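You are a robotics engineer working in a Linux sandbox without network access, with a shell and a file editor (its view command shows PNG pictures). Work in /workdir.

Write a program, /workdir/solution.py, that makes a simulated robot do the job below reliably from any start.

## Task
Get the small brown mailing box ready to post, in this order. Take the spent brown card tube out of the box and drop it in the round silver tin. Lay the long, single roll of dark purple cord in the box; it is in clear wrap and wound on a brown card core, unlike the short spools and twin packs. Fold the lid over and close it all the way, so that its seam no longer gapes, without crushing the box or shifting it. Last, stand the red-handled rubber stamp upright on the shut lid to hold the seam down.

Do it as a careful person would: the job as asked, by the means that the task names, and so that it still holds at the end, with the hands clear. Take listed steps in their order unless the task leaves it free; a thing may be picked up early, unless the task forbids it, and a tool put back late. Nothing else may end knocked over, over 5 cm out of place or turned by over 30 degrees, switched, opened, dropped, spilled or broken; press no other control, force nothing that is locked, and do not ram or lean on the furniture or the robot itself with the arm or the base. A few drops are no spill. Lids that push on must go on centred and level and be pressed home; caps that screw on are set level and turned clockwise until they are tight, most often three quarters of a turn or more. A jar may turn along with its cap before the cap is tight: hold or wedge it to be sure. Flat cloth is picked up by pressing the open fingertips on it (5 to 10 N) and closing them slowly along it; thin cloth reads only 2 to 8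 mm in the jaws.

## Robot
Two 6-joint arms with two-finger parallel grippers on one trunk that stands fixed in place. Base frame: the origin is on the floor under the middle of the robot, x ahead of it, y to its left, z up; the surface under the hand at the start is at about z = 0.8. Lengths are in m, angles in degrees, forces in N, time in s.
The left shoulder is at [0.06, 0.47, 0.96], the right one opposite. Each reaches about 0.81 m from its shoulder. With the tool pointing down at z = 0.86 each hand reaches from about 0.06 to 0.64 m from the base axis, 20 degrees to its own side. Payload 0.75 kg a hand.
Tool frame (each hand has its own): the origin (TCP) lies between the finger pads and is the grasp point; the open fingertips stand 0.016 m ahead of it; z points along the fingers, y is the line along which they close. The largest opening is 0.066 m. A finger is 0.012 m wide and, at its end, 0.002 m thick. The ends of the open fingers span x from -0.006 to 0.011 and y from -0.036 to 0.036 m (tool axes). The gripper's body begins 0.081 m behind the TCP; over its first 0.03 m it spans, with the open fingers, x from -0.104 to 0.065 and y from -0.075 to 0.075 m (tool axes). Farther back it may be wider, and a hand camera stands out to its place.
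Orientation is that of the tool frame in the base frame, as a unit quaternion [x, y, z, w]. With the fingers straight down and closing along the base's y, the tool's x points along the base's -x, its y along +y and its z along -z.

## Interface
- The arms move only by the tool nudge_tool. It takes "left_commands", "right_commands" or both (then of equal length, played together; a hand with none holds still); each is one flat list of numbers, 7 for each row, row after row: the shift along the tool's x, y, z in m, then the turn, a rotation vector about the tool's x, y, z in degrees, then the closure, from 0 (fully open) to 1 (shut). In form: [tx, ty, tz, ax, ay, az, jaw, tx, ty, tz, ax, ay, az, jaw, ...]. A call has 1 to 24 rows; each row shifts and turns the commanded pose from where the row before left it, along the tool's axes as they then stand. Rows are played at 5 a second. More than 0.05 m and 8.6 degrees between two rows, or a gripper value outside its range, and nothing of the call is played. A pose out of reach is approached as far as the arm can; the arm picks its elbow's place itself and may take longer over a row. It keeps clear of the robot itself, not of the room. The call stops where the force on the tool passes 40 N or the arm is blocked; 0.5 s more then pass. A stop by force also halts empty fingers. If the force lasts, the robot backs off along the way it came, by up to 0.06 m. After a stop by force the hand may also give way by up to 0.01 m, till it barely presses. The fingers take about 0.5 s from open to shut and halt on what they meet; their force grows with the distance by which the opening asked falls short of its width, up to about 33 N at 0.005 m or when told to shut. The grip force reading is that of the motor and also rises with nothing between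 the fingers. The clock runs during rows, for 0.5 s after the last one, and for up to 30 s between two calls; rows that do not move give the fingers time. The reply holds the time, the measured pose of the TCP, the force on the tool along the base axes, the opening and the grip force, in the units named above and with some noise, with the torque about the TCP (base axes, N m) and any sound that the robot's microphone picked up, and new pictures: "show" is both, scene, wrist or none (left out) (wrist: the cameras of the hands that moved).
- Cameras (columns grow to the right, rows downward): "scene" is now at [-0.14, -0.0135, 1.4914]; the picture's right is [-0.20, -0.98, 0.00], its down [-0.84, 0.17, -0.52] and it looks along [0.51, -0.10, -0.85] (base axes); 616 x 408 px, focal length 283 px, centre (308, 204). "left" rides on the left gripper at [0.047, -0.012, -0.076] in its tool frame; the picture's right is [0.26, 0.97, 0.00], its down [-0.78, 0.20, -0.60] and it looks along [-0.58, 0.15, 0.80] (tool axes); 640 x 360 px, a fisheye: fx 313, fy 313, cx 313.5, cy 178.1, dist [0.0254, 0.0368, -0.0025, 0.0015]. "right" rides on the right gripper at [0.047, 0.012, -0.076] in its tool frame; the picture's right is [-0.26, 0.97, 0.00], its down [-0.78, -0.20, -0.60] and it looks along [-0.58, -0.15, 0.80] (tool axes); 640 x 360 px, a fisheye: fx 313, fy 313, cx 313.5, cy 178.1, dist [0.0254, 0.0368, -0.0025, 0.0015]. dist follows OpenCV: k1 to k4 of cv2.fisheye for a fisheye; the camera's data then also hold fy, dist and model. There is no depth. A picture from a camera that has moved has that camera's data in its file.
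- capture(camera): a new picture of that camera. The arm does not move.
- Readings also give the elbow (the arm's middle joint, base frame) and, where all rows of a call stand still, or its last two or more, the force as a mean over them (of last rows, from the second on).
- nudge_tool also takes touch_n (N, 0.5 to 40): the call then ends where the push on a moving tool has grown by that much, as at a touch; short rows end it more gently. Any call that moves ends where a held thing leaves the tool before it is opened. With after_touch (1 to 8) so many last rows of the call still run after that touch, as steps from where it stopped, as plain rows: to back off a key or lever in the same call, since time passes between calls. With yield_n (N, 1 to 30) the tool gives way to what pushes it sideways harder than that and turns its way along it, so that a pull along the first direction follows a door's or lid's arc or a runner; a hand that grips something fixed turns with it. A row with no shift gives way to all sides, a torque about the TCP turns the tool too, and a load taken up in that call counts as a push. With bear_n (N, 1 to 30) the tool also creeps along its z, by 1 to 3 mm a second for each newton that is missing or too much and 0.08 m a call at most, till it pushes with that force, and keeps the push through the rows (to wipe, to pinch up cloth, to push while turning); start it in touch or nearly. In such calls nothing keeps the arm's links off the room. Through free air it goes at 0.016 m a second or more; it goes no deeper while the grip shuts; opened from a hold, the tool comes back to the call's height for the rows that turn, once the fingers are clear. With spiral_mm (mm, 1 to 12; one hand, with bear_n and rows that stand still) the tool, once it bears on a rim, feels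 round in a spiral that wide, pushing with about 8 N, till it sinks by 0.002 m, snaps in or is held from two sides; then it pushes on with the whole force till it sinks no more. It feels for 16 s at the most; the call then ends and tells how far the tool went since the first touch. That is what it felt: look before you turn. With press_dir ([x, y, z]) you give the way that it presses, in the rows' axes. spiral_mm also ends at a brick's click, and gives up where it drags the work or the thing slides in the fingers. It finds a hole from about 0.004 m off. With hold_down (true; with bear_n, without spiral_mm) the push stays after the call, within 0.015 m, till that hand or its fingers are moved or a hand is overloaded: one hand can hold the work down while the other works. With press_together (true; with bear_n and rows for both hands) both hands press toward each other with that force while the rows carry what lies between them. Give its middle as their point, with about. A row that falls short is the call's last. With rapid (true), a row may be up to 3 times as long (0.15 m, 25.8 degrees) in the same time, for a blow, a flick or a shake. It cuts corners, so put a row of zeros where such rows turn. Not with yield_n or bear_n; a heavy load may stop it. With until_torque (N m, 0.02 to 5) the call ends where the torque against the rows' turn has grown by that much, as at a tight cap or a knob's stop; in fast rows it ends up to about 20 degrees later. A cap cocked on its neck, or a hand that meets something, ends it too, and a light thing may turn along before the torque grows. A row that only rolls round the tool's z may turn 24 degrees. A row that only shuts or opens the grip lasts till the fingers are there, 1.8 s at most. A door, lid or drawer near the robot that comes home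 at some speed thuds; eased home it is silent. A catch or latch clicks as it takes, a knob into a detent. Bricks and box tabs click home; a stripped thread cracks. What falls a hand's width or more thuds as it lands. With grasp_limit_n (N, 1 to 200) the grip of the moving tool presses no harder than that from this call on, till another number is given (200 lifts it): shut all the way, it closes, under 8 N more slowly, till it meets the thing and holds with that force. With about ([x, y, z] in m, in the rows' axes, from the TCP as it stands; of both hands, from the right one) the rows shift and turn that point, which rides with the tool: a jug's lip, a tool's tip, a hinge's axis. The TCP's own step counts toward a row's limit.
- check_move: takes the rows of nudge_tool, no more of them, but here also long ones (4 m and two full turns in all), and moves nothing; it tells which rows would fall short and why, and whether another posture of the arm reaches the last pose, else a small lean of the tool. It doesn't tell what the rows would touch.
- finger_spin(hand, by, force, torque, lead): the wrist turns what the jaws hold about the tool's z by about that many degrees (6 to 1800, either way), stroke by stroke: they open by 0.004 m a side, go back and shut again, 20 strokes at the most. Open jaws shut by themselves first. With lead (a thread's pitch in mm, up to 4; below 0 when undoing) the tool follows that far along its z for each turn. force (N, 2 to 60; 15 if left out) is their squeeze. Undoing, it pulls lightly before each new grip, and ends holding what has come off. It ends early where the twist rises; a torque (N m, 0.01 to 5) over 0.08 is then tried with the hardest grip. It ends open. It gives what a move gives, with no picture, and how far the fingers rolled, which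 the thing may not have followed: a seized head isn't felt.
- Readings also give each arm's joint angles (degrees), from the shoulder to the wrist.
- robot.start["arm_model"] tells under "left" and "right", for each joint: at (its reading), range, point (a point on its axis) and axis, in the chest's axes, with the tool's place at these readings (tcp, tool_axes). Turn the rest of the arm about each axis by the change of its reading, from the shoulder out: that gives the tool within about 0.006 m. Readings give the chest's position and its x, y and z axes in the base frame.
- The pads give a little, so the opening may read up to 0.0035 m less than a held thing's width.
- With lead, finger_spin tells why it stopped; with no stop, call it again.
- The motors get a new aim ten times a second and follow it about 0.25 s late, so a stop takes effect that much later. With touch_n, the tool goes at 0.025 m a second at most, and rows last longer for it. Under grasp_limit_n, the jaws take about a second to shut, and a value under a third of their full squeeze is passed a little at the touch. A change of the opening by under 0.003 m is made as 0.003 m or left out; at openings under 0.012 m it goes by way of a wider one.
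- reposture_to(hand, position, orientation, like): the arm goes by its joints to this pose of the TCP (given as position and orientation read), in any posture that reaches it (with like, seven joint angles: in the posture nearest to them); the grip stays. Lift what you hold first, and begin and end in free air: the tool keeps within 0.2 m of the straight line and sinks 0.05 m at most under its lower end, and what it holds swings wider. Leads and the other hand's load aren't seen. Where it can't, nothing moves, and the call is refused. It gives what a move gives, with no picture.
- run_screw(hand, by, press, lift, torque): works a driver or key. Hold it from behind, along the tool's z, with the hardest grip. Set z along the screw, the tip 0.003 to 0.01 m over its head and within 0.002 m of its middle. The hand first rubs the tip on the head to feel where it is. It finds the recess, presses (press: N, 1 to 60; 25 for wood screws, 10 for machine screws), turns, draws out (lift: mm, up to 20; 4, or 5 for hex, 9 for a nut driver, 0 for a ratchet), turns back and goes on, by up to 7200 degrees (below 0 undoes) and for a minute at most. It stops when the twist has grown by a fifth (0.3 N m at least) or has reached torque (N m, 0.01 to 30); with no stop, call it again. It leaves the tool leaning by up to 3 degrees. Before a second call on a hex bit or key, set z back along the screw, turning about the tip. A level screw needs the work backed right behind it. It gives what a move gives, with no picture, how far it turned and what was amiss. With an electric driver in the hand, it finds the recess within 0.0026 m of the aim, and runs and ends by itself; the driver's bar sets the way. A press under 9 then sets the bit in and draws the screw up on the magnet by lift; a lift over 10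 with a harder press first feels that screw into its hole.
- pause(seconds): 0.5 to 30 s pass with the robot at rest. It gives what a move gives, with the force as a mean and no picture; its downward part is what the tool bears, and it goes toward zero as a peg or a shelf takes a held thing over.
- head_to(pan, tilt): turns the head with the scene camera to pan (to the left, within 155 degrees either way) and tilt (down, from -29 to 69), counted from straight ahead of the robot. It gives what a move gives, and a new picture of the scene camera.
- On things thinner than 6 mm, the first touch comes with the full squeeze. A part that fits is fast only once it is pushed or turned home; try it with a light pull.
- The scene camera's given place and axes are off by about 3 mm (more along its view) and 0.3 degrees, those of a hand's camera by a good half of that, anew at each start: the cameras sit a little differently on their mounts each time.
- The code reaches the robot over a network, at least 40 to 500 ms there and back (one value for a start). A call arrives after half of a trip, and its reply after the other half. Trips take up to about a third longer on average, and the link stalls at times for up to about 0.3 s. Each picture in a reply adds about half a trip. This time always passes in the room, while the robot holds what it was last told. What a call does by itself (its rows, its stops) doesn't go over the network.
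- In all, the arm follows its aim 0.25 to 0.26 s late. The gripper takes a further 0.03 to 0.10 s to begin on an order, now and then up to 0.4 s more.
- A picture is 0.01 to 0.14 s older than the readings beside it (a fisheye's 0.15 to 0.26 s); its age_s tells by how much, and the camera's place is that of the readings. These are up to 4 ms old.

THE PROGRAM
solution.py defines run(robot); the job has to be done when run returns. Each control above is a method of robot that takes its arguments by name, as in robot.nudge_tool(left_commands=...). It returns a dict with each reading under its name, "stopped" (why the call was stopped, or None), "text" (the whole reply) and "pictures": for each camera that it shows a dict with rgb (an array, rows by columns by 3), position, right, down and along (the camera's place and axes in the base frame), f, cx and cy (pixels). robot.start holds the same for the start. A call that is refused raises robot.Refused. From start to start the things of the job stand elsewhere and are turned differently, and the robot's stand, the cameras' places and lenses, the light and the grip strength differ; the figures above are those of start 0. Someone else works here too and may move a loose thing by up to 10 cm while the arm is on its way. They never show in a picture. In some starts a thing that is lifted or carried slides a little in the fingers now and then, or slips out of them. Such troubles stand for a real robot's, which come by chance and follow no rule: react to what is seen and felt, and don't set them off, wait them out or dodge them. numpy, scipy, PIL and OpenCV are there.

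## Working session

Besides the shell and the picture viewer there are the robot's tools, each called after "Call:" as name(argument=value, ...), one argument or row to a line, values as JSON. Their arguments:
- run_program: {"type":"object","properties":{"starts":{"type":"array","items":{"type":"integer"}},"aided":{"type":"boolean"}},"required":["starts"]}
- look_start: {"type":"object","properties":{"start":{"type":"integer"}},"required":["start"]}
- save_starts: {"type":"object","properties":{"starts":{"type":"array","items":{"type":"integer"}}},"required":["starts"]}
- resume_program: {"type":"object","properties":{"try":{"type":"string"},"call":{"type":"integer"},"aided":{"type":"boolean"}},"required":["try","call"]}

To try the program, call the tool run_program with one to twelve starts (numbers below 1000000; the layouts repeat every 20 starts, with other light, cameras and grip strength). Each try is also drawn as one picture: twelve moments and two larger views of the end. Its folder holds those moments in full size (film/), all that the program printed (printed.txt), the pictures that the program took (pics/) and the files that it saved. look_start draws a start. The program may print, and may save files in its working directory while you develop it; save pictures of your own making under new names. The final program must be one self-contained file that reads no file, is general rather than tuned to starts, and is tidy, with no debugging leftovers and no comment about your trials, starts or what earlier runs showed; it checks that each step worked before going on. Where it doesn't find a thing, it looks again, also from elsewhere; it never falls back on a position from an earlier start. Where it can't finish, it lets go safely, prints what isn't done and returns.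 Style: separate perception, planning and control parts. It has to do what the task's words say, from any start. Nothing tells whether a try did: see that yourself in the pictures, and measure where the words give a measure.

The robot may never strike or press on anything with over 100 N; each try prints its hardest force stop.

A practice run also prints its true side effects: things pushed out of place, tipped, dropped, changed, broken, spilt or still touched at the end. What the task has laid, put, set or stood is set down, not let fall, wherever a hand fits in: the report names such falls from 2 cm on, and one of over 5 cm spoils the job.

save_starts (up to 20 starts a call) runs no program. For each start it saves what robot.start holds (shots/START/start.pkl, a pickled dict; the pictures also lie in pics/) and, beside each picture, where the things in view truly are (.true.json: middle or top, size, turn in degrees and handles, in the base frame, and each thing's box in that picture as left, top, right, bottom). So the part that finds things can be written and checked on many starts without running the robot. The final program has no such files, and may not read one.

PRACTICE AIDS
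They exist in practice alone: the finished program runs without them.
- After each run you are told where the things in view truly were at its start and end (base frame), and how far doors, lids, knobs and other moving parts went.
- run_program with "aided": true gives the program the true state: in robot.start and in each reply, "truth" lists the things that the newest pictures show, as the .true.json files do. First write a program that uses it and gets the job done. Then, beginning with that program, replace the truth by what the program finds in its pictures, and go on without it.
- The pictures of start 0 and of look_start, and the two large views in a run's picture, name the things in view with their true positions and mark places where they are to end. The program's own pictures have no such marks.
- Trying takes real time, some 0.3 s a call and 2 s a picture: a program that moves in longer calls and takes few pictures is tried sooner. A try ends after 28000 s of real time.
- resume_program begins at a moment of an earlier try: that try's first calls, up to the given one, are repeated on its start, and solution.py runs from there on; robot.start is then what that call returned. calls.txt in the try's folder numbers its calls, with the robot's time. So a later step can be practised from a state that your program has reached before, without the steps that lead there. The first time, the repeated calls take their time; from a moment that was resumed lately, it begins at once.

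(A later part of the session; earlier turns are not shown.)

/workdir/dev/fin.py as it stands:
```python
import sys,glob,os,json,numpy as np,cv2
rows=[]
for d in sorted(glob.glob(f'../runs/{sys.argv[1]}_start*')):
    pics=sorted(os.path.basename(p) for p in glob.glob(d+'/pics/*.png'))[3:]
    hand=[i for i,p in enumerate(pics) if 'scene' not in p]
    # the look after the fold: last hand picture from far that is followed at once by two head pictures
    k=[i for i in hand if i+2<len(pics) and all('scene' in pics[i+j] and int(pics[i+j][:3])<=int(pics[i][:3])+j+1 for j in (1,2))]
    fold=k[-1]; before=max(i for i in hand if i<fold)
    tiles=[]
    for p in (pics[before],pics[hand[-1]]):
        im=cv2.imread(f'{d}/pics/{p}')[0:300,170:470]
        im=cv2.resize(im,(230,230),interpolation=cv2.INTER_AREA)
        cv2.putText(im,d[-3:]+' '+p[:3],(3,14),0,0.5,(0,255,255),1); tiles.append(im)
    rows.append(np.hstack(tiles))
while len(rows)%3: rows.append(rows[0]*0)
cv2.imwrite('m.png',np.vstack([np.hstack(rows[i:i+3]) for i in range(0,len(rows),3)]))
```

Call:
run_program(
  starts=[372,373,374,375,376,377,378,379,380,381,382,383],
)

```text
start 372: the program ran to its end; ended at 234 s after 98 calls; force stops 0; side effects: none; picture: runs/079_start372/film.png
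truly, at the start (base frame, m): spent card core middle [0.39, 0.0, 0.825], turned -90.0 degrees; scrap tin top [0.463, -0.249, 0.804], turned 11.0 degrees; wrapped purple cone middle [0.444, 0.176, 0.815], turned -90.0 degrees; mailing box top [0.39, 0.0, 0.804], turned 90.0 degrees; mailing box lid middle [0.318, 0.0, 0.901], turned to 110.0 degrees (shut 0.0, open 115.0); rubber stamp middle [0.344, -0.172, 0.839], turned 25.0 degrees; mailing box top top [0.314, 0.0, 0.905], turned 90.0 degrees; kraft mailing box middle [0.39, 0.0, 0.821], turned 90.0 degrees; scrap tin middle [0.463, -0.249, 0.825], turned 11.0 degrees; bench scale tare button middle [0.544, -0.255, 0.819], slid to -0.0 (shut 0.0, open 0.002); whale-fall blue cord spool middle [0.603, 0.089, 0.922], turned -90.0 degrees; jade blue cord spool middle [0.603, 0.059, 0.922], turned -90.0 degrees; prussian blue cord spool middle [0.603, 0.118, 0.922], turned -90.0 degrees; iceland blue cord spool middle [0.603, 0.148, 0.922], turned -90.0 degrees; navy twin pack middle [0.562, -0.06, 0.814], turned -93.0 degrees; kraft sample tray middle [0.62, 0.08, 0.944], turned -90.0 degrees
truly, at the end (base frame, m): spent card core middle [0.455, -0.253, 0.825], turned 179.0 degrees; scrap tin top [0.463, -0.249, 0.804], turned 11.0 degrees; mailing box lid middle [0.4, 0.0, 0.842], turned to -0.0 degrees (shut 0.0, open 115.0); rubber stamp middle [0.409, 0.001, 0.883], turned 39.0 degrees; mailing box top top [0.406, 0.0, 0.844], turned 90.0 degrees; sponge middle [0.32, -0.6, 0.816]; scrap tin middle [0.463, -0.249, 0.825], turned 11.0 degrees; spray bottle trigger middle [0.388, -0.807, 1.025], turned to -0.0 degrees (shut 0.0, open 20.0); wrapped ivory spool middle [0.554, 0.444, 0.814], turned 46.0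 degrees; wrapped coral spool middle [0.538, 0.336, 0.814], turned 72.0 degrees; wrapped lilac spool middle [0.527, 0.292, 0.814], turned 174.0 degrees; red cord sample sachet middle [0.55, -0.565, 0.801], turned -86.0 degrees; blue cord cone middle [0.605, 0.5, 0.862], turned -90.0 degrees; blossom twin pack middle [0.585, 0.389, 0.814], turned -52.0 degrees; green cord sample sachet middle [0.54, -0.645, 0.801], turned -96.0 degrees
truly, parts that move: mailing box lid turns from 0 (shut) to 115 (open) degrees: 110 at the start, -0 to 110.2 on the way, -0 at the end; bench scale tare button slides from 0 (shut) to 2 (open) mm: -0 at the start, -0 to -0 on the way, -0 at the end; spray bottle trigger turns from 0 (shut) to 20 (open) degrees: -0 at the start, -0 to -0 on the way, -0 at the end
The box is ready to post.

start 373: the program ran to its end; ended at 248 s after 94 calls; force stops 0; side effects: none; picture: runs/079_start373/film.png
truly, at the start (base frame, m): spent card core middle [0.39, 0.0, 0.825], turned -90.0 degrees; scrap tin top [0.463, -0.257, 0.804], turned 6.0 degrees; wrapped purple cone middle [0.444, 0.176, 0.815], turned -90.0 degrees; mailing box top [0.39, 0.0, 0.804], turned 90.0 degrees; mailing box lid middle [0.318, 0.0, 0.901], turned to 110.0 degrees (shut 0.0, open 115.0); rubber stamp middle [0.343, -0.354, 0.839], turned -114.0 degrees; mailing box top top [0.314, 0.0, 0.905], turned 90.0 degrees; kraft mailing box middle [0.39, 0.0, 0.821], turned 90.0 degrees; scrap tin middle [0.463, -0.257, 0.825], turned 6.0 degrees; bench scale tare button middle [0.544, -0.255, 0.819], slid to -0.0 (shut 0.0, open 0.002); whale-fall blue cord spool middle [0.603, 0.089, 0.922], turned -90.0 degrees; jade blue cord spool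 middle [0.603, 0.059, 0.922], turned -90.0 degrees; prussian blue cord spool middle [0.603, 0.118, 0.922], turned -90.0 degrees; iceland blue cord spool middle [0.603, 0.148, 0.922], turned -90.0 degrees; navy twin pack middle [0.562, -0.06, 0.814], turned -93.0 degrees; kraft sample tray middle [0.62, 0.08, 0.944], turned -90.0 degrees
truly, at the end (base frame, m): spent card core middle [0.455, -0.258, 0.825], turned -178.0 degrees; scrap tin top [0.463, -0.257, 0.804], turned 6.0 degrees; mailing box top [0.391, 0.0, 0.804], turned 90.0 degrees; mailing box lid middle [0.4, -0.001, 0.842], turned to -0.0 degrees (shut 0.0, open 115.0); rubber stamp middle [0.409, 0.002, 0.883], turned -69.0 degrees; mailing box top top [0.406, -0.001, 0.844], turned 90.0 degrees; sponge middle [0.32, -0.6, 0.816]; spray bottle trigger middle [0.388, -0.807, 1.025], turned to -0.0 degrees (shut 0.0, open 20.0); scrap tin middle [0.463, -0.257, 0.825], turned 6.0 degrees; empty bobbin middle [0.525, 0.59, 0.822], turned 70.0 degrees; wrapped ivory spool middle [0.554, 0.443, 0.814], turned 46.0 degrees; wrapped coral spool middle [0.538, 0.336, 0.814], turned 72.0 degrees; wrapped lilac spool middle [0.527, 0.291, 0.814], turned 174.0 degrees; red cord sample sachet middle [0.55, -0.565, 0.801], turned -86.0 degrees; blue cord cone middle [0.605, 0.5, 0.862], turned -90.0 degrees; blossom twin pack middle [0.585, 0.389, 0.814], turned -52.0 degrees
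truly, parts that move: mailing box lid turns from 0 (shut) to 115 (open) degrees: 110 at the start, -0 to 110.1 on the way, -0 at the end; bench scale tare button slides from 0 (shut) to 2 (open) mm: -0 at the start, -0 to -0 on the way, -0 at the end; spray bottle trigger turns from 0 (shut) to 20 (open) degrees: -0 at the start, -0 to -0 on the way, -0 at the end
The box is ready to post.

start 374: the program ran to its end; ended at 397 s after 171 calls; force stops 0; side effects: none; picture: runs/079_start374/film.png
truly, at the start (base frame, m): spent card core middle [0.39, 0.0, 0.825], turned -90.0 degrees; scrap tin top [0.395, -0.237, 0.804], turned 3.0 degrees; wrapped purple cone middle [0.444, 0.176, 0.815], turned -90.0 degrees; mailing box lid middle [0.318, 0.0, 0.901], turned to 110.0 degrees (shut 0.0, open 115.0); rubber stamp middle [0.451, -0.36, 0.839], turned 31.0 degrees; mailing box top top [0.314, 0.0, 0.905], turned 90.0 degrees; kraft mailing box middle [0.39, 0.0, 0.821], turned 90.0 degrees; scrap tin middle [0.395, -0.237, 0.825], turned 3.0 degrees; whale-fall blue cord spool middle [0.603, 0.089, 0.922], turned -90.0 degrees; jade blue cord spool middle [0.603, 0.059, 0.922], turned -90.0 degrees; prussian blue cord spool middle [0.603, 0.118, 0.922], turned -90.0 degrees; iceland blue cord spool middle [0.603, 0.148, 0.922], turned -90.0 degrees; kraft sample tray middle [0.62, 0.08, 0.944], turned -90.0 degrees; moonlight blue cord spool middle [0.632, 0.088, 0.956], turned -90.0 degrees; wave blue cord spool middle [0.632, 0.118, 0.956], turned -90.0 degrees; wrapped dusky rose spool middle [0.549, 0.158, 0.815], turned -17.0 degrees
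truly, at the end (base frame, m): spent card core middle [0.388, -0.239, 0.825], turned 180.0 degrees; scrap tin top [0.395, -0.237, 0.804], turned 3.0 degrees; wrapped purple cone middle [0.389, -0.01, 0.816], turned -4.0 degrees; mailing box top [0.397, 0.001, 0.804], turned 90.0 degrees; mailing box lid middle [0.406, 0.001, 0.842], turned to -0.0 degrees (shut 0.0, open 115.0); rubber stamp middle [0.415, -0.001, 0.883], turned 76.0 degrees; mailing box top top [0.412, 0.001, 0.844], turned 90.0 degrees; sponge middle [0.32, -0.6, 0.816]; scrap tin middle [0.395, -0.237, 0.825], turned 3.0 degrees; wrapped ivory spool middle [0.554, 0.444, 0.814], turned 46.0 degrees; wrapped coral spool middle [0.538, 0.336, 0.814], turned 72.0 degrees; wrapped lilac spool middle [0.527, 0.292, 0.814], turned 174.0 degrees; red cord sample sachet middle [0.55, -0.565, 0.801], turned -86.0 degrees; blue cord cone middle [0.605, 0.5, 0.862], turned -90.0 degrees; blossom twin pack middle [0.585, 0.389, 0.814], turned -52.0 degrees; green cord sample sachet middle [0.54, -0.645, 0.801], turned -96.0 degrees
truly, parts that move: mailing box lid turns from 0 (shut) to 115 (open) degrees: 110 at the start, -0 to 114.8 on the way, -0 at the end; bench scale tare button slides from 0 (shut) to 2 (open) mm: -0 at the start, -0 to -0 on the way, -0 at the end; spray bottle trigger turns from 0 (shut) to 20 (open) degrees: -0 at the start, -0 to -0 on the way, -0 at the end; printer power switch turns from -12 (shut) to 12 (open) degrees: -12 at the start, -12 to -12 on the way, -12 at the end; print button slides from 0 (shut) to 2 (open) mm: -0 at the start, -0 to -0 on the way, -0 at the end
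The box is ready to post.

start 375: the program ran to its end; ended at 238 s after 94 calls; force stops 0; side effects: none; picture: runs/079_start375/film.png
truly, at the start (base frame, m): spent card core middle [0.39, 0.05, 0.825], turned -90.0 degrees; scrap tin top [0.296, -0.128, 0.804], turned -77.0 degrees; wrapped purple cone middle [0.444, 0.226, 0.815], turned -90.0 degrees; mailing box top [0.39, 0.05, 0.804], turned 90.0 degrees; mailing box lid middle [0.318, 0.05, 0.901], turned to 110.0 degrees (shut 0.0, open 115.0); rubber stamp middle [0.394, -0.27, 0.839], turned 16.0 degrees; mailing box top top [0.314, 0.05, 0.905], turned 90.0 degrees; scrap tin middle [0.296, -0.128, 0.825], turned -77.0 degrees; kraft mailing box middle [0.39, 0.05, 0.821], turned 90.0 degrees; whale-fall blue cord spool middle [0.603, 0.139, 0.922], turned -90.0 degrees; prussian blue cord spool middle [0.603, 0.168, 0.922], turned -90.0 degrees; jade blue cord spool middle [0.603, 0.109, 0.922], turned -90.0 degrees; iceland blue cord spool middle [0.603, 0.198, 0.922], turned -90.0 degrees; moonlight blue cord spool middle [0.632, 0.138, 0.956], turned -90.0 degrees; kraft sample tray middle [0.62, 0.13, 0.944], turned -90.0 degrees; wave blue cord spool middle [0.632, 0.168, 0.956], turned -90.0 degrees
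truly, at the end (base frame, m): spent card core middle [0.299, -0.12, 0.826], turned -145.0 degrees; scrap tin top [0.296, -0.128, 0.804], turned -77.0 degrees; mailing box top [0.391, 0.049, 0.804], turned 90.0 degrees; mailing box lid middle [0.4, 0.049, 0.842], turned to -0.0 degrees (shut 0.0, open 115.0); rubber stamp middle [0.409, 0.053, 0.883], turned 16.0 degrees; mailing box top top [0.406, 0.049, 0.844], turned 90.0 degrees; sponge middle [0.32, -0.55, 0.816]; spray bottle trigger middle [0.388, -0.757, 1.025], turned to -0.0 degrees (shut 0.0, open 20.0); scrap tin middle [0.296, -0.128, 0.825], turned -77.0 degrees; wrapped coral spool middle [0.538, 0.386, 0.814], turned 72.0 degrees; wrapped lilac spool middle [0.527, 0.342, 0.814], turned 174.0 degrees; red cord sample sachet middle [0.55, -0.515, 0.801], turned -86.0 degrees; wrapped ivory spool middle [0.554, 0.494, 0.814], turned 46.0 degrees; spray bottle middle [0.42, -0.775, 0.935], turned -30.0 degrees; empty bobbin middle [0.535, 0.595, 0.822], turned 110.0 degrees; green cord sample sachet middle [0.54, -0.595, 0.801], turned -96.0 degrees
truly, parts that move: mailing box lid turns from 0 (shut) to 115 (open) degrees: 110 at the start, -0 to 110.1 on the way, -0 at the end; bench scale tare button slides from 0 (shut) to 2 (open) mm: -0 at the start, -0 to -0 on the way, -0 at the end; spray bottle trigger turns from 0 (shut) to 20 (open) degrees: -0 at the start, -0 to -0 on the way, -0 at the end; printer power switch turns from -12 (shut) to 12 (open) degrees: -12 at the start, -12 to -12 on the way, -12 at the end
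The box is ready to post.

start 376: the program ran to its end; ended at 253 s after 100 calls; force stops 0; side effects: none; picture: runs/079_start376/film.png
truly, at the start (base frame, m): spent card core middle [0.39, 0.0, 0.825], turned -90.0 degrees; scrap tin top [0.408, -0.288, 0.804], turned 116.0 degrees; wrapped purple cone middle [0.444, 0.176, 0.815], turned -90.0 degrees; mailing box top [0.39, 0.0, 0.804], turned 90.0 degrees; mailing box lid middle [0.318, 0.0, 0.901], turned to 110.0 degrees (shut 0.0, open 115.0); rubber stamp middle [0.329, -0.186, 0.839], turned -121.0 degrees; mailing box top top [0.314, 0.0, 0.905], turned 90.0 degrees; scrap tin middle [0.408, -0.288, 0.825], turned 116.0 degrees; kraft mailing box middle [0.39, 0.0, 0.821], turned 90.0 degrees; bench scale tare button middle [0.544, -0.255, 0.819], slid to -0.0 (shut 0.0, open 0.002); prussian blue cord spool middle [0.603, 0.118, 0.922], turned -90.0 degrees; navy twin pack middle [0.562, -0.06, 0.814], turned -93.0 degrees; whale-fall blue cord spool middle [0.603, 0.089, 0.922], turned -90.0 degrees; iceland blue cord spool middle [0.603, 0.148, 0.922], turned -90.0 degrees; jade blue cord spool middle [0.603, 0.059, 0.922], turned -90.0 degrees; wave blue cord spool middle [0.632, 0.118, 0.956], turned -90.0 degrees
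truly, at the end (base frame, m): spent card core middle [0.405, -0.288, 0.825], turned 179.0 degrees; scrap tin top [0.408, -0.288, 0.804], turned 116.0 degrees; wrapped purple cone middle [0.388, 0.004, 0.821], turned -178.0 degrees; mailing box top [0.39, 0.0, 0.804], turned 90.0 degrees; mailing box lid middle [0.399, 0.0, 0.842], turned to -0.0 degrees (shut 0.0, open 115.0); rubber stamp middle [0.405, 0.002, 0.883], turned -104.0 degrees; mailing box top top [0.405, 0.0, 0.844], turned 90.0 degrees; sponge middle [0.32, -0.6, 0.816]; scrap tin middle [0.408, -0.288, 0.825], turned 116.0 degrees; empty bobbin middle [0.535, 0.545, 0.822], turned 110.0 degrees; wrapped ivory spool middle [0.554, 0.443, 0.814], turned 46.0 degrees; wrapped coral spool middle [0.538, 0.336, 0.814], turned 72.0 degrees; wrapped lilac spool middle [0.527, 0.291, 0.814], turned 174.0 degrees; red cord sample sachet middle [0.55, -0.565, 0.801], turned -86.0 degrees; blue cord cone middle [0.605, 0.5, 0.862], turned -90.0 degrees; blossom twin pack middle [0.585, 0.389, 0.814], turned -52.0 degrees
truly, parts that move: mailing box lid turns from 0 (shut) to 115 (open) degrees: 110 at the start, -0 to 110.1 on the way, -0 at the end; bench scale tare button slides from 0 (shut) to 2 (open) mm: -0 at the start, -0 to -0 on the way, -0 at the end; spray bottle trigger turns from 0 (shut) to 20 (open) degrees: -0 at the start, -0 to -0 on the way, -0 at the end
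The box is ready to post.

start 377: the program ran to its end; ended at 253 s after 95 calls; force stops 0; side effects: none; picture: runs/079_start377/film.png
truly, at the start (base frame, m): spent card core middle [0.39, 0.05, 0.825], turned -90.0 degrees; scrap tin top [0.417, -0.159, 0.804], turned 1.0 degrees; wrapped purple cone middle [0.444, 0.226, 0.815], turned -90.0 degrees; mailing box top [0.39, 0.05, 0.804], turned 90.0 degrees; mailing box lid middle [0.318, 0.05, 0.901], turned to 110.0 degrees (shut 0.0, open 115.0); rubber stamp middle [0.346, -0.078, 0.839], turned 81.0 degrees; mailing box top top [0.314, 0.05, 0.905], turned 90.0 degrees; kraft mailing box middle [0.39, 0.05, 0.821], turned 90.0 degrees; scrap tin middle [0.417, -0.159, 0.825], turned 1.0 degrees; prussian blue cord spool middle [0.603, 0.168, 0.922], turned -90.0 degrees; iceland blue cord spool middle [0.603, 0.198, 0.922], turned -90.0 degrees; whale-fall blue cord spool middle [0.603, 0.139, 0.922], turned -90.0 degrees; jade blue cord spool middle [0.603, 0.109, 0.922], turned -90.0 degrees; wave blue cord spool middle [0.632, 0.168, 0.956], turned -90.0 degrees; sea blue cord spool middle [0.632, 0.197, 0.956], turned -90.0 degrees; moonlight blue cord spool middle [0.632, 0.138, 0.956], turned -90.0 degrees
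truly, at the end (base frame, m): spent card core middle [0.41, -0.16, 0.825], turned -140.0 degrees; mailing box top [0.391, 0.049, 0.804], turned 90.0 degrees; mailing box lid middle [0.4, 0.049, 0.842], turned to -0.0 degrees (shut 0.0, open 115.0); rubber stamp middle [0.414, 0.053, 0.883], turned 95.0 degrees; mailing box top top [0.406, 0.049, 0.844], turned 90.0 degrees; sponge middle [0.32, -0.55, 0.816]; wrapped coral spool middle [0.538, 0.386, 0.814], turned 72.0 degrees; wrapped lilac spool middle [0.527, 0.341, 0.814], turned 174.0 degrees; wrapped ivory spool middle [0.554, 0.493, 0.814], turned 46.0 degrees; red cord sample sachet middle [0.55, -0.515, 0.801], turned -86.0 degrees; spray bottle middle [0.42, -0.775, 0.935], turned -30.0 degrees; green cord sample sachet middle [0.54, -0.595, 0.801], turned -96.0 degrees; empty bobbin middle [0.525, 0.64, 0.822], turned 70.0 degrees; scrap tin middle [0.417, -0.159, 0.825], turned 1.0 degrees; blossom twin pack middle [0.585, 0.439, 0.814], turned -52.0 degrees; blue cord cone middle [0.605, 0.55, 0.862], turned -90.0 degrees
truly, parts that move: mailing box lid turns from 0 (shut) to 115 (open) degrees: 110 at the start, -0 to 110.1 on the way, -0 at the end; bench scale tare button slides from 0 (shut) to 2 (open) mm: -0 at the start, -0 to -0 on the way, -0 at the end; spray bottle trigger turns from 0 (shut) to 20 (open) degrees: -0 at the start, -0 to -0 on the way, -0 at the end
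The box is ready to post.

start 378: the program ran to its end; ended at 328 s after 119 calls; force stops 0; side effects: none; picture: runs/079_start378/film.png
truly, at the start (base frame, m): spent card core middle [0.39, 0.05, 0.825], turned -90.0 degrees; scrap tin top [0.421, -0.076, 0.804], turned 13.0 degrees; wrapped purple cone middle [0.444, 0.226, 0.815], turned -90.0 degrees; mailing box top [0.39, 0.05, 0.804], turned 90.0 degrees; mailing box lid middle [0.318, 0.05, 0.901], turned to 110.0 degrees (shut 0.0, open 115.0); rubber stamp middle [0.38, -0.212, 0.839], turned 82.0 degrees; mailing box top top [0.314, 0.05, 0.905], turned 90.0 degrees; scrap tin middle [0.421, -0.076, 0.825], turned 13.0 degrees; kraft mailing box middle [0.39, 0.05, 0.821], turned 90.0 degrees; prussian blue cord spool middle [0.603, 0.168, 0.922], turned -90.0 degrees; whale-fall blue cord spool middle [0.603, 0.139, 0.922], turned -90.0 degrees; iceland blue cord spool middle [0.603, 0.198, 0.922], turned -90.0 degrees; jade blue cord spool middle [0.603, 0.109, 0.922], turned -90.0 degrees; wave blue cord spool middle [0.632, 0.168, 0.956], turned -90.0 degrees; moonlight blue cord spool middle [0.632, 0.138, 0.956], turned -90.0 degrees; sea blue cord spool middle [0.632, 0.197, 0.956], turned -90.0 degrees
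truly, at the end (base frame, m): spent card core middle [0.427, -0.082, 0.825], turned -119.0 degrees; mailing box lid middle [0.407, 0.042, 0.842], turned to -0.0 degrees (shut 0.0, open 115.0); rubber stamp middle [0.419, 0.044, 0.883], turned 82.0 degrees; mailing box top top [0.413, 0.042, 0.844], turned 90.0 degrees; sponge middle [0.32, -0.55, 0.816]; spray bottle trigger middle [0.388, -0.757, 1.025], turned to -0.0 degrees (shut 0.0, open 20.0); wrapped coral spool middle [0.538, 0.386, 0.814], turned 72.0 degrees; wrapped lilac spool middle [0.527, 0.341, 0.814], turned 174.0 degrees; wrapped ivory spool middle [0.554, 0.493, 0.814], turned 46.0 degrees; red cord sample sachet middle [0.55, -0.515, 0.801], turned -86.0 degrees; spray bottle middle [0.42, -0.775, 0.935], turned -30.0 degrees; green cord sample sachet middle [0.54, -0.595, 0.801], turned -96.0 degrees; blossom twin pack middle [0.585, 0.439, 0.814], turned -52.0 degrees; blue cord cone middle [0.605, 0.55, 0.862], turned -90.0 degrees
truly, parts that move: mailing box lid turns from 0 (shut) to 115 (open) degrees: 110 at the start, -0 to 110.6 on the way, -0 at the end; bench scale tare button slides from 0 (shut) to 2 (open) mm: -0 at the start, -0 to -0 on the way, -0 at the end; spray bottle trigger turns from 0 (shut) to 20 (open) degrees: -0 at the start, -0 to -0 on the way, -0 at the end
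The box is ready to post.

start 379: the program ran to its end; ended at 280 s after 99 calls; force stops 0; side effects: none; picture: runs/079_start379/film.png
truly, at the start (base frame, m): spent card core middle [0.39, 0.05, 0.825], turned -90.0 degrees; scrap tin top [0.319, -0.092, 0.804], turned 7.0 degrees; wrapped purple cone middle [0.444, 0.226, 0.815], turned -90.0 degrees; mailing box top [0.39, 0.05, 0.804], turned 90.0 degrees; mailing box lid middle [0.318, 0.05, 0.901], turned to 110.0 degrees (shut 0.0, open 115.0); rubber stamp middle [0.344, -0.358, 0.839], turned 59.0 degrees; mailing box top top [0.314, 0.05, 0.905], turned 90.0 degrees; scrap tin middle [0.319, -0.092, 0.825], turned 7.0 degrees; kraft mailing box middle [0.39, 0.05, 0.821], turned 90.0 degrees; bench scale tare button middle [0.544, -0.205, 0.819], slid to -0.0 (shut 0.0, open 0.002); jade blue cord spool middle [0.603, 0.109, 0.922], turned -90.0 degrees; whale-fall blue cord spool middle [0.603, 0.139, 0.922], turned -90.0 degrees; prussian blue cord spool middle [0.603, 0.168, 0.922], turned -90.0 degrees; iceland blue cord spool middle [0.603, 0.198, 0.922], turned -90.0 degrees; navy twin pack middle [0.562, -0.01, 0.814], turned -93.0 degrees; kraft sample tray middle [0.62, 0.13, 0.944], turned -90.0 degrees
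truly, at the end (base frame, m): spent card core middle [0.318, -0.096, 0.825], turned -123.0 degrees; scrap tin top [0.319, -0.092, 0.804], turned 8.0 degrees; mailing box lid middle [0.4, 0.05, 0.842], turned to -0.0 degrees (shut 0.0, open 115.0); rubber stamp middle [0.409, 0.054, 0.883], turned 73.0 degrees; mailing box top top [0.406, 0.05, 0.844], turned 90.0 degrees; sponge middle [0.32, -0.55, 0.816]; spray bottle trigger middle [0.388, -0.757, 1.025], turned to -0.0 degrees (shut 0.0, open 20.0); wrapped coral spool middle [0.538, 0.386, 0.814], turned 72.0 degrees; wrapped lilac spool middle [0.527, 0.342, 0.814], turned 174.0 degrees; red cord sample sachet middle [0.55, -0.515, 0.801], turned -86.0 degrees; wrapped ivory spool middle [0.554, 0.494, 0.814], turned 46.0 degrees; spray bottle middle [0.42, -0.775, 0.935], turned -30.0 degrees; empty bobbin middle [0.535, 0.595, 0.822], turned 110.0 degrees; green cord sample sachet middle [0.54, -0.595, 0.801], turned -96.0 degrees; empty bobbin middle [0.525, 0.64, 0.822], turned 70.0 degrees; blossom twin pack middle [0.585, 0.439, 0.814], turned -52.0 degrees
truly, parts that move: mailing box lid turns from 0 (shut) to 115 (open) degrees: 110 at the start, -0 to 110.1 on the way, -0 at the end; bench scale tare button slides from 0 (shut) to 2 (open) mm: -0 at the start, -0 to -0 on the way, -0 at the end; spray bottle trigger turns from 0 (shut) to 20 (open) degrees: -0 at the start, -0 to -0 on the way, -0 at the end
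The box is ready to post.

start 380: the program ran to its end; ended at 264 s after 101 calls; force stops 0; side effects: none; picture: runs/079_start380/film.png
truly, at the start (base frame, m): scrap tin top [0.449, -0.274, 0.804], turned -103.0 degrees; wrapped purple cone middle [0.444, 0.176, 0.815], turned -90.0 degrees; mailing box lid middle [0.318, 0.0, 0.901], turned to 110.0 degrees (shut 0.0, open 115.0); rubber stamp middle [0.276, -0.201, 0.839], turned -111.0 degrees; mailing box top top [0.314, 0.0, 0.905], turned 90.0 degrees; kraft mailing box middle [0.39, 0.0, 0.821], turned 90.0 degrees; scrap tin middle [0.449, -0.274, 0.825], turned -103.0 degrees; whale-fall blue cord spool middle [0.603, 0.089, 0.922], turned -90.0 degrees; jade blue cord spool middle [0.603, 0.059, 0.922], turned -90.0 degrees; prussian blue cord spool middle [0.603, 0.118, 0.922], turned -90.0 degrees; iceland blue cord spool middle [0.603, 0.148, 0.922], turned -90.0 degrees; kraft sample tray middle [0.62, 0.08, 0.944], turned -90.0 degrees; moonlight blue cord spool middle [0.632, 0.088, 0.956], turned -90.0 degrees; wave blue cord spool middle [0.632, 0.118, 0.956], turned -90.0 degrees; sea blue cord spool middle [0.632, 0.147, 0.956], turned -90.0 degrees; wrapped dusky rose spool middle [0.549, 0.158, 0.815], turned -17.0 degrees
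truly, at the end (base frame, m): spent card core middle [0.44, -0.276, 0.825], turned 166.0 degrees; scrap tin top [0.449, -0.274, 0.804], turned -103.0 degrees; mailing box top [0.391, 0.0, 0.804], turned 90.0 degrees; mailing box lid middle [0.4, 0.0, 0.842], turned to -0.0 degrees (shut 0.0, open 115.0); rubber stamp middle [0.408, 0.004, 0.883], turned -95.0 degrees; mailing box top top [0.406, 0.0, 0.844], turned 90.0 degrees; sponge middle [0.32, -0.6, 0.816]; scrap tin middle [0.449, -0.274, 0.825], turned -103.0 degrees; spray bottle trigger middle [0.388, -0.807, 1.025], turned to -0.0 degrees (shut 0.0, open 20.0); empty bobbin middle [0.525, 0.59, 0.822], turned 70.0 degrees; wrapped ivory spool middle [0.554, 0.444, 0.814], turned 46.0 degrees; wrapped coral spool middle [0.538, 0.336, 0.814], turned 72.0 degrees; wrapped lilac spool middle [0.527, 0.292, 0.814], turned 174.0 degrees; red cord sample sachet middle [0.55, -0.565, 0.801], turned -86.0 degrees; blue cord cone middle [0.605, 0.5, 0.862], turned -90.0 degrees; blossom twin pack middle [0.585, 0.389, 0.814], turned -52.0 degrees
truly, parts that move: mailing box lid turns from 0 (shut) to 115 (open) degrees: 110 at the start, -0 to 110.1 on the way, -0 at the end; bench scale tare button slides from 0 (shut) to 2 (open) mm: -0 at the start, -0 to -0 on the way, -0 at the end; spray bottle trigger turns from 0 (shut) to 20 (open) degrees: -0 at the start, -0 to -0 on the way, -0 at the end
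The box is ready to post.

start 381: the program ran to its end; ended at 269 s after 93 calls; force stops 0; side effects: none; picture: runs/079_start381/film.png
truly, at the start (base frame, m): spent card core middle [0.39, 0.0, 0.825], turned -90.0 degrees; scrap tin top [0.327, -0.153, 0.804], turned 58.0 degrees; wrapped purple cone middle [0.444, 0.176, 0.815], turned -90.0 degrees; mailing box lid middle [0.318, 0.0, 0.901], turned to 110.0 degrees (shut 0.0, open 115.0); rubber stamp middle [0.267, -0.297, 0.839], turned 113.0 degrees; mailing box top top [0.314, 0.0, 0.905], turned 90.0 degrees; scrap tin middle [0.327, -0.153, 0.825], turned 58.0 degrees; kraft mailing box middle [0.39, 0.0, 0.821], turned 90.0 degrees; whale-fall blue cord spool middle [0.603, 0.089, 0.922], turned -90.0 degrees; jade blue cord spool middle [0.603, 0.059, 0.922], turned -90.0 degrees; prussian blue cord spool middle [0.603, 0.118, 0.922], turned -90.0 degrees; iceland blue cord spool middle [0.603, 0.148, 0.922], turned -90.0 degrees; kraft sample tray middle [0.62, 0.08, 0.944], turned -90.0 degrees; moonlight blue cord spool middle [0.632, 0.088, 0.956], turned -90.0 degrees; wave blue cord spool middle [0.632, 0.118, 0.956], turned -90.0 degrees; sea blue cord spool middle [0.632, 0.147, 0.956], turned -90.0 degrees
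truly, at the end (base frame, m): spent card core middle [0.321, -0.157, 0.825], turned -166.0 degrees; scrap tin top [0.327, -0.153, 0.804], turned 58.0 degrees; wrapped purple cone middle [0.381, 0.001, 0.818], turned -177.0 degrees; mailing box top [0.395, 0.003, 0.804], turned 91.0 degrees; mailing box lid middle [0.404, 0.003, 0.842], turned to -0.0 degrees (shut 0.0, open 115.0); rubber stamp middle [0.414, 0.008, 0.883], turned 128.0 degrees; mailing box top top [0.41, 0.003, 0.844], turned 91.0 degrees; sponge middle [0.32, -0.6, 0.816]; scrap tin middle [0.327, -0.153, 0.825], turned 58.0 degrees; empty bobbin middle [0.525, 0.59, 0.822], turned 70.0 degrees; wrapped ivory spool middle [0.554, 0.444, 0.814], turned 46.0 degrees; wrapped coral spool middle [0.538, 0.336, 0.814], turned 72.0 degrees; wrapped lilac spool middle [0.527, 0.292, 0.814], turned 174.0 degrees; red cord sample sachet middle [0.55, -0.565, 0.801], turned -86.0 degrees; blue cord cone middle [0.605, 0.5, 0.862], turned -90.0 degrees; blossom twin pack middle [0.585, 0.389, 0.814], turned -52.0 degrees
truly, parts that move: mailing box lid turns from 0 (shut) to 115 (open) degrees: 110 at the start, -0 to 110.3 on the way, -0 at the end; bench scale tare button slides from 0 (shut) to 2 (open) mm: -0 at the start, -0 to -0 on the way, -0 at the end; spray bottle trigger turns from 0 (shut) to 20 (open) degrees: -0 at the start, -0 to -0 on the way, -0 at the end
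The box is ready to post.

start 382: the program ran to its end; ended at 240 s after 100 calls; force stops 0; side effects: none; picture: runs/079_start382/film.png
truly, at the start (base frame, m): spent card core middle [0.39, 0.0, 0.825], turned -90.0 degrees; scrap tin top [0.303, -0.207, 0.804], turned -32.0 degrees; wrapped purple cone middle [0.444, 0.176, 0.815], turned -90.0 degrees; mailing box top [0.39, 0.0, 0.804], turned 90.0 degrees; mailing box lid middle [0.318, 0.0, 0.901], turned to 110.0 degrees (shut 0.0, open 115.0); rubber stamp middle [0.41, -0.277, 0.839], turned -136.0 degrees; mailing box top top [0.314, 0.0, 0.905], turned 90.0 degrees; scrap tin middle [0.303, -0.207, 0.825], turned -32.0 degrees; kraft mailing box middle [0.39, 0.0, 0.821], turned 90.0 degrees; bench scale tare button middle [0.544, -0.255, 0.819], slid to -0.0 (shut 0.0, open 0.002); jade blue cord spool middle [0.603, 0.059, 0.922], turned -90.0 degrees; whale-fall blue cord spool middle [0.603, 0.089, 0.922], turned -90.0 degrees; prussian blue cord spool middle [0.603, 0.118, 0.922], turned -90.0 degrees; iceland blue cord spool middle [0.603, 0.148, 0.922], turned -90.0 degrees; kraft sample tray middle [0.62, 0.08, 0.944], turned -90.0 degrees; moonlight blue cord spool middle [0.632, 0.088, 0.956], turned -90.0 degrees
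truly, at the end (base frame, m): spent card core middle [0.302, -0.21, 0.825], turned -166.0 degrees; scrap tin top [0.303, -0.207, 0.804], turned -32.0 degrees; wrapped purple cone middle [0.376, -0.007, 0.818], turned -176.0 degrees; mailing box top [0.391, 0.001, 0.804], turned 91.0 degrees; mailing box lid middle [0.4, 0.001, 0.842], turned to -0.0 degrees (shut 0.0, open 115.0); rubber stamp middle [0.407, 0.0, 0.883], turned -106.0 degrees; mailing box top top [0.406, 0.001, 0.844], turned 91.0 degrees; sponge middle [0.32, -0.6, 0.816]; scrap tin middle [0.303, -0.207, 0.825], turned -32.0 degrees; spray bottle trigger middle [0.388, -0.807, 1.025], turned to -0.0 degrees (shut 0.0, open 20.0); wrapped ivory spool middle [0.554, 0.444, 0.814], turned 46.0 degrees; wrapped coral spool middle [0.538, 0.336, 0.814], turned 72.0 degrees; wrapped lilac spool middle [0.527, 0.292, 0.814], turned 174.0 degrees; red cord sample sachet middle [0.55, -0.565, 0.801], turned -86.0 degrees; blue cord cone middle [0.605, 0.5, 0.862], turned -90.0 degrees; blossom twin pack middle [0.585, 0.389, 0.814], turned -52.0 degrees
truly, parts that move: mailing box lid turns from 0 (shut) to 115 (open) degrees: 110 at the start, -0 to 110.3 on the way, -0 at the end; bench scale tare button slides from 0 (shut) to 2 (open) mm: -0 at the start, -0 to -0 on the way, -0 at the end; spray bottle trigger turns from 0 (shut) to 20 (open) degrees: -0 at the start, -0 to -0 on the way, -0 at the end
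The box is ready to post.

start 383: the program ran to its end; ended at 266 s after 98 calls; force stops 0; side effects: none; picture: runs/079_start383/film.png
truly, at the start (base frame, m): spent card core middle [0.39, 0.0, 0.825], turned -90.0 degrees; scrap tin top [0.453, -0.295, 0.804], turned -90.0 degrees; wrapped purple cone middle [0.444, 0.176, 0.815], turned -90.0 degrees; mailing box top [0.39, 0.0, 0.804], turned 90.0 degrees; mailing box lid middle [0.318, 0.0, 0.901], turned to 110.0 degrees (shut 0.0, open 115.0); rubber stamp middle [0.333, -0.304, 0.839], turned 86.0 degrees; mailing box top top [0.314, 0.0, 0.905], turned 90.0 degrees; kraft mailing box middle [0.39, 0.0, 0.821], turned 90.0 degrees; prussian blue cord spool middle [0.603, 0.118, 0.922], turned -90.0 degrees; whale-fall blue cord spool middle [0.603, 0.089, 0.922], turned -90.0 degrees; iceland blue cord spool middle [0.603, 0.148, 0.922], turned -90.0 degrees; jade blue cord spool middle [0.603, 0.059, 0.922], turned -90.0 degrees; wave blue cord spool middle [0.632, 0.118, 0.956], turned -90.0 degrees; kraft sample tray middle [0.62, 0.08, 0.944], turned -90.0 degrees; moonlight blue cord spool middle [0.632, 0.088, 0.956], turned -90.0 degrees; wrapped dusky rose spool middle [0.549, 0.158, 0.815], turned -17.0 degrees
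truly, at the end (base frame, m): spent card core middle [0.448, -0.297, 0.825], turned -178.0 degrees; scrap tin top [0.453, -0.295, 0.804], turned -90.0 degrees; wrapped purple cone middle [0.391, 0.0, 0.818], turned -178.0 degrees; mailing box top [0.392, 0.002, 0.804], turned 90.0 degrees; mailing box lid middle [0.401, 0.002, 0.842], turned to -0.0 degrees (shut 0.0, open 115.0); rubber stamp middle [0.413, 0.008, 0.883], turned 122.0 degrees; mailing box top top [0.407, 0.002, 0.844], turned 90.0 degrees; sponge middle [0.32, -0.6, 0.816]; scrap tin middle [0.453, -0.295, 0.825], turned -90.0 degrees; wrapped ivory spool middle [0.554, 0.444, 0.814], turned 46.0 degrees; wrapped coral spool middle [0.538, 0.336, 0.814], turned 72.0 degrees; wrapped lilac spool middle [0.527, 0.292, 0.814], turned 174.0 degrees; red cord sample sachet middle [0.55, -0.565, 0.801], turned -86.0 degrees; blue cord cone middle [0.605, 0.5, 0.862], turned -90.0 degrees; blossom twin pack middle [0.585, 0.389, 0.814], turned -52.0 degrees; green cord sample sachet middle [0.54, -0.645, 0.801], turned -96.0 degrees
truly, parts that move: mailing box lid turns from 0 (shut) to 115 (open) degrees: 110 at the start, -0 to 110.1 on the way, -0 at the end; bench scale tare button slides from 0 (shut) to 2 (open) mm: -0 at the start, -0 to -0 on the way, -0 at the end; spray bottle trigger turns from 0 (shut) to 20 (open) degrees: -0 at the start, -0 to -0 on the way, -0 at the end; printer power switch turns from -12 (shut) to 12 (open) degrees: -12 at the start, -12 to -12 on the way, -12 at the end
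The box is ready to post.
```

```bash
cd /workdir/dev; python3 fin.py 079; ls ../runs/079_start378 ../runs/079_start378/pics | head -80; cat ../runs/079_start378/calls.txt | cut -c1-200 | head -130
```

```text
../runs/079_start378:
calls.txt
film
film.png
pics
printed.txt
solution.py

../runs/079_start378/pics:
000_left.json
000_left.png
000_right.json
000_right.png
000_scene.json
000_scene.png
004_scene.json
004_scene.png
008_right.json
008_right.png
009_scene.json
009_scene.png
011_right.json
011_right.png
017_left.json
017_left.png
018_scene.json
018_scene.png
022_left.json
022_left.png
023_scene.json
023_scene.png
024_scene.json
024_scene.png
027_left.json
027_left.png
030_left.json
030_left.png
035_left.json
035_left.png
041_scene.json
041_scene.png
042_scene.json
042_scene.png
045_left.json
045_left.png
049_left.json
049_left.png
058_left.json
058_left.png
065_scene.json
065_scene.png
066_scene.json
066_scene.png
069_left.json
069_left.png
072_left.json
072_left.png
074_left.json
074_left.png
094_left.json
094_left.png
095_scene.json
095_scene.png
105_left.json
105_left.png
116_left.json
116_left.png
117_scene.json
117_scene.png
118_scene.json
118_scene.png
121_right.json
121_right.png
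124_right.json
124_right.png
131_right.json
131_right.png
132_scene.json
132_scene.png
140_right.json
1 3.5 s nudge_tool
2 7.7 s nudge_tool
3 9.3 s head_to
4 29.9 s nudge_tool
5 31.3 s nudge_tool
6 32.5 s nudge_tool
7 34.2 s head_to
8 37.8 s nudge_tool
9 39.0 s nudge_tool
10 54.0 s nudge_tool
11 58.1 s nudge_tool
12 59.5 s nudge_tool
13 60.7 s nudge_tool
14 62.4 s head_to
15 66.6 s nudge_tool
16 69.0 s nudge_tool
17 70.2 s nudge_tool
18 72.1 s head_to
19 74.3 s head_to
20 76.6 s nudge_tool
21 78.2 s nudge_tool
22 79.3 s nudge_tool
23 84.3 s nudge_tool
24 85.5 s nudge_tool
25 95.0 s nudge_tool
26 98.2 s nudge_tool
27 99.4 s nudge_tool
28 101.1 s nudge_tool
29 102.3 s nudge_tool
30 104.3 s nudge_tool
31 106.1 s nudge_tool
32 107.6 s head_to
33 109.7 s head_to
34 111.9 s nudge_tool
35 113.4 s nudge_tool
36 114.6 s nudge_tool
37 122.1 s nudge_tool
38 124.0 s nudge_tool
39 125.2 s nudge_tool
40 126.9 s nudge_tool
41 128.7 s nudge_tool
42 129.9 s nudge_tool
43 132.5 s nudge_tool
44 134.3 s nudge_tool
45 137.2 s nudge_tool
46 138.4 s nudge_tool
47 141.5 s nudge_tool
48 142.9 s nudge_tool
49 145.7 s nudge_tool
50 147.3 s nudge_tool
51 150.5 s nudge_tool
52 152.0 s head_to
53 154.2 s head_to
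54 156.8 s nudge_tool
55 158.4 s nudge_tool
56 159.5 s nudge_tool
57 169.3 s nudge_tool
58 170.6 s nudge_tool
59 176.7 s nudge_tool
60 177.9 s nudge_tool
61 179.9 s nudge_tool
62 181.1 s nudge_tool
63 182.7 s nudge_tool
64 185.8 s nudge_tool
65 187.4 s nudge_tool
66 189.2 s nudge_tool
67 191.3 s nudge_tool
68 193.1 s nudge_tool
69 194.9 s nudge_tool
70 196.7 s nudge_tool
71 198.3 s nudge_tool
72 200.2 s nudge_tool
73 202.0 s nudge_tool
74 203.8 s nudge_tool
75 205.5 s nudge_tool
76 206.9 s nudge_tool
77 208.1 s nudge_tool
78 209.9 s head_to
79 212.2 s nudge_tool
80 213.3 s nudge_tool
81 214.5 s nudge_tool
82 217.5 s nudge_tool
83 218.9 s nudge_tool
84 221.9 s nudge_tool
85 224.0 s nudge_tool
86 225.6 s nudge_tool
87 226.7 s nudge_tool
88 238.5 s nudge_tool
89 241.4 s nudge_tool
90 247.2 s nudge_tool
91 252.1 s nudge_tool
92 254.1 s nudge_tool
93 256.2 s nudge_tool
94 258.5 s nudge_tool
95 260.3 s nudge_tool
96 261.5 s nudge_tool
97 263.2 s head_to
98 265.9 s head_to
99 270.5 s nudge_tool
100 273.8 s nudge_tool
101 275.0 s nudge_tool
102 281.7 s nudge_tool
103 282.9 s nudge_tool
104 284.8 s nudge_tool
105 286.5 s nudge_tool
106 289.3 s nudge_tool
107 291.1 s nudge_tool
108 297.2 s nudge_tool
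109 298.3 s nudge_tool
110 301.8 s head_to
111 304.2 s nudge_tool
112 307.2 s nudge_tool
113 310.2 s nudge_tool
114 311.8 s nudge_tool
115 313.9 s nudge_tool
116 315.9 s nudge_tool
117 317.3 s nudge_tool
118 318.4 s nudge_tool
119 328.2 s nudge_tool
```

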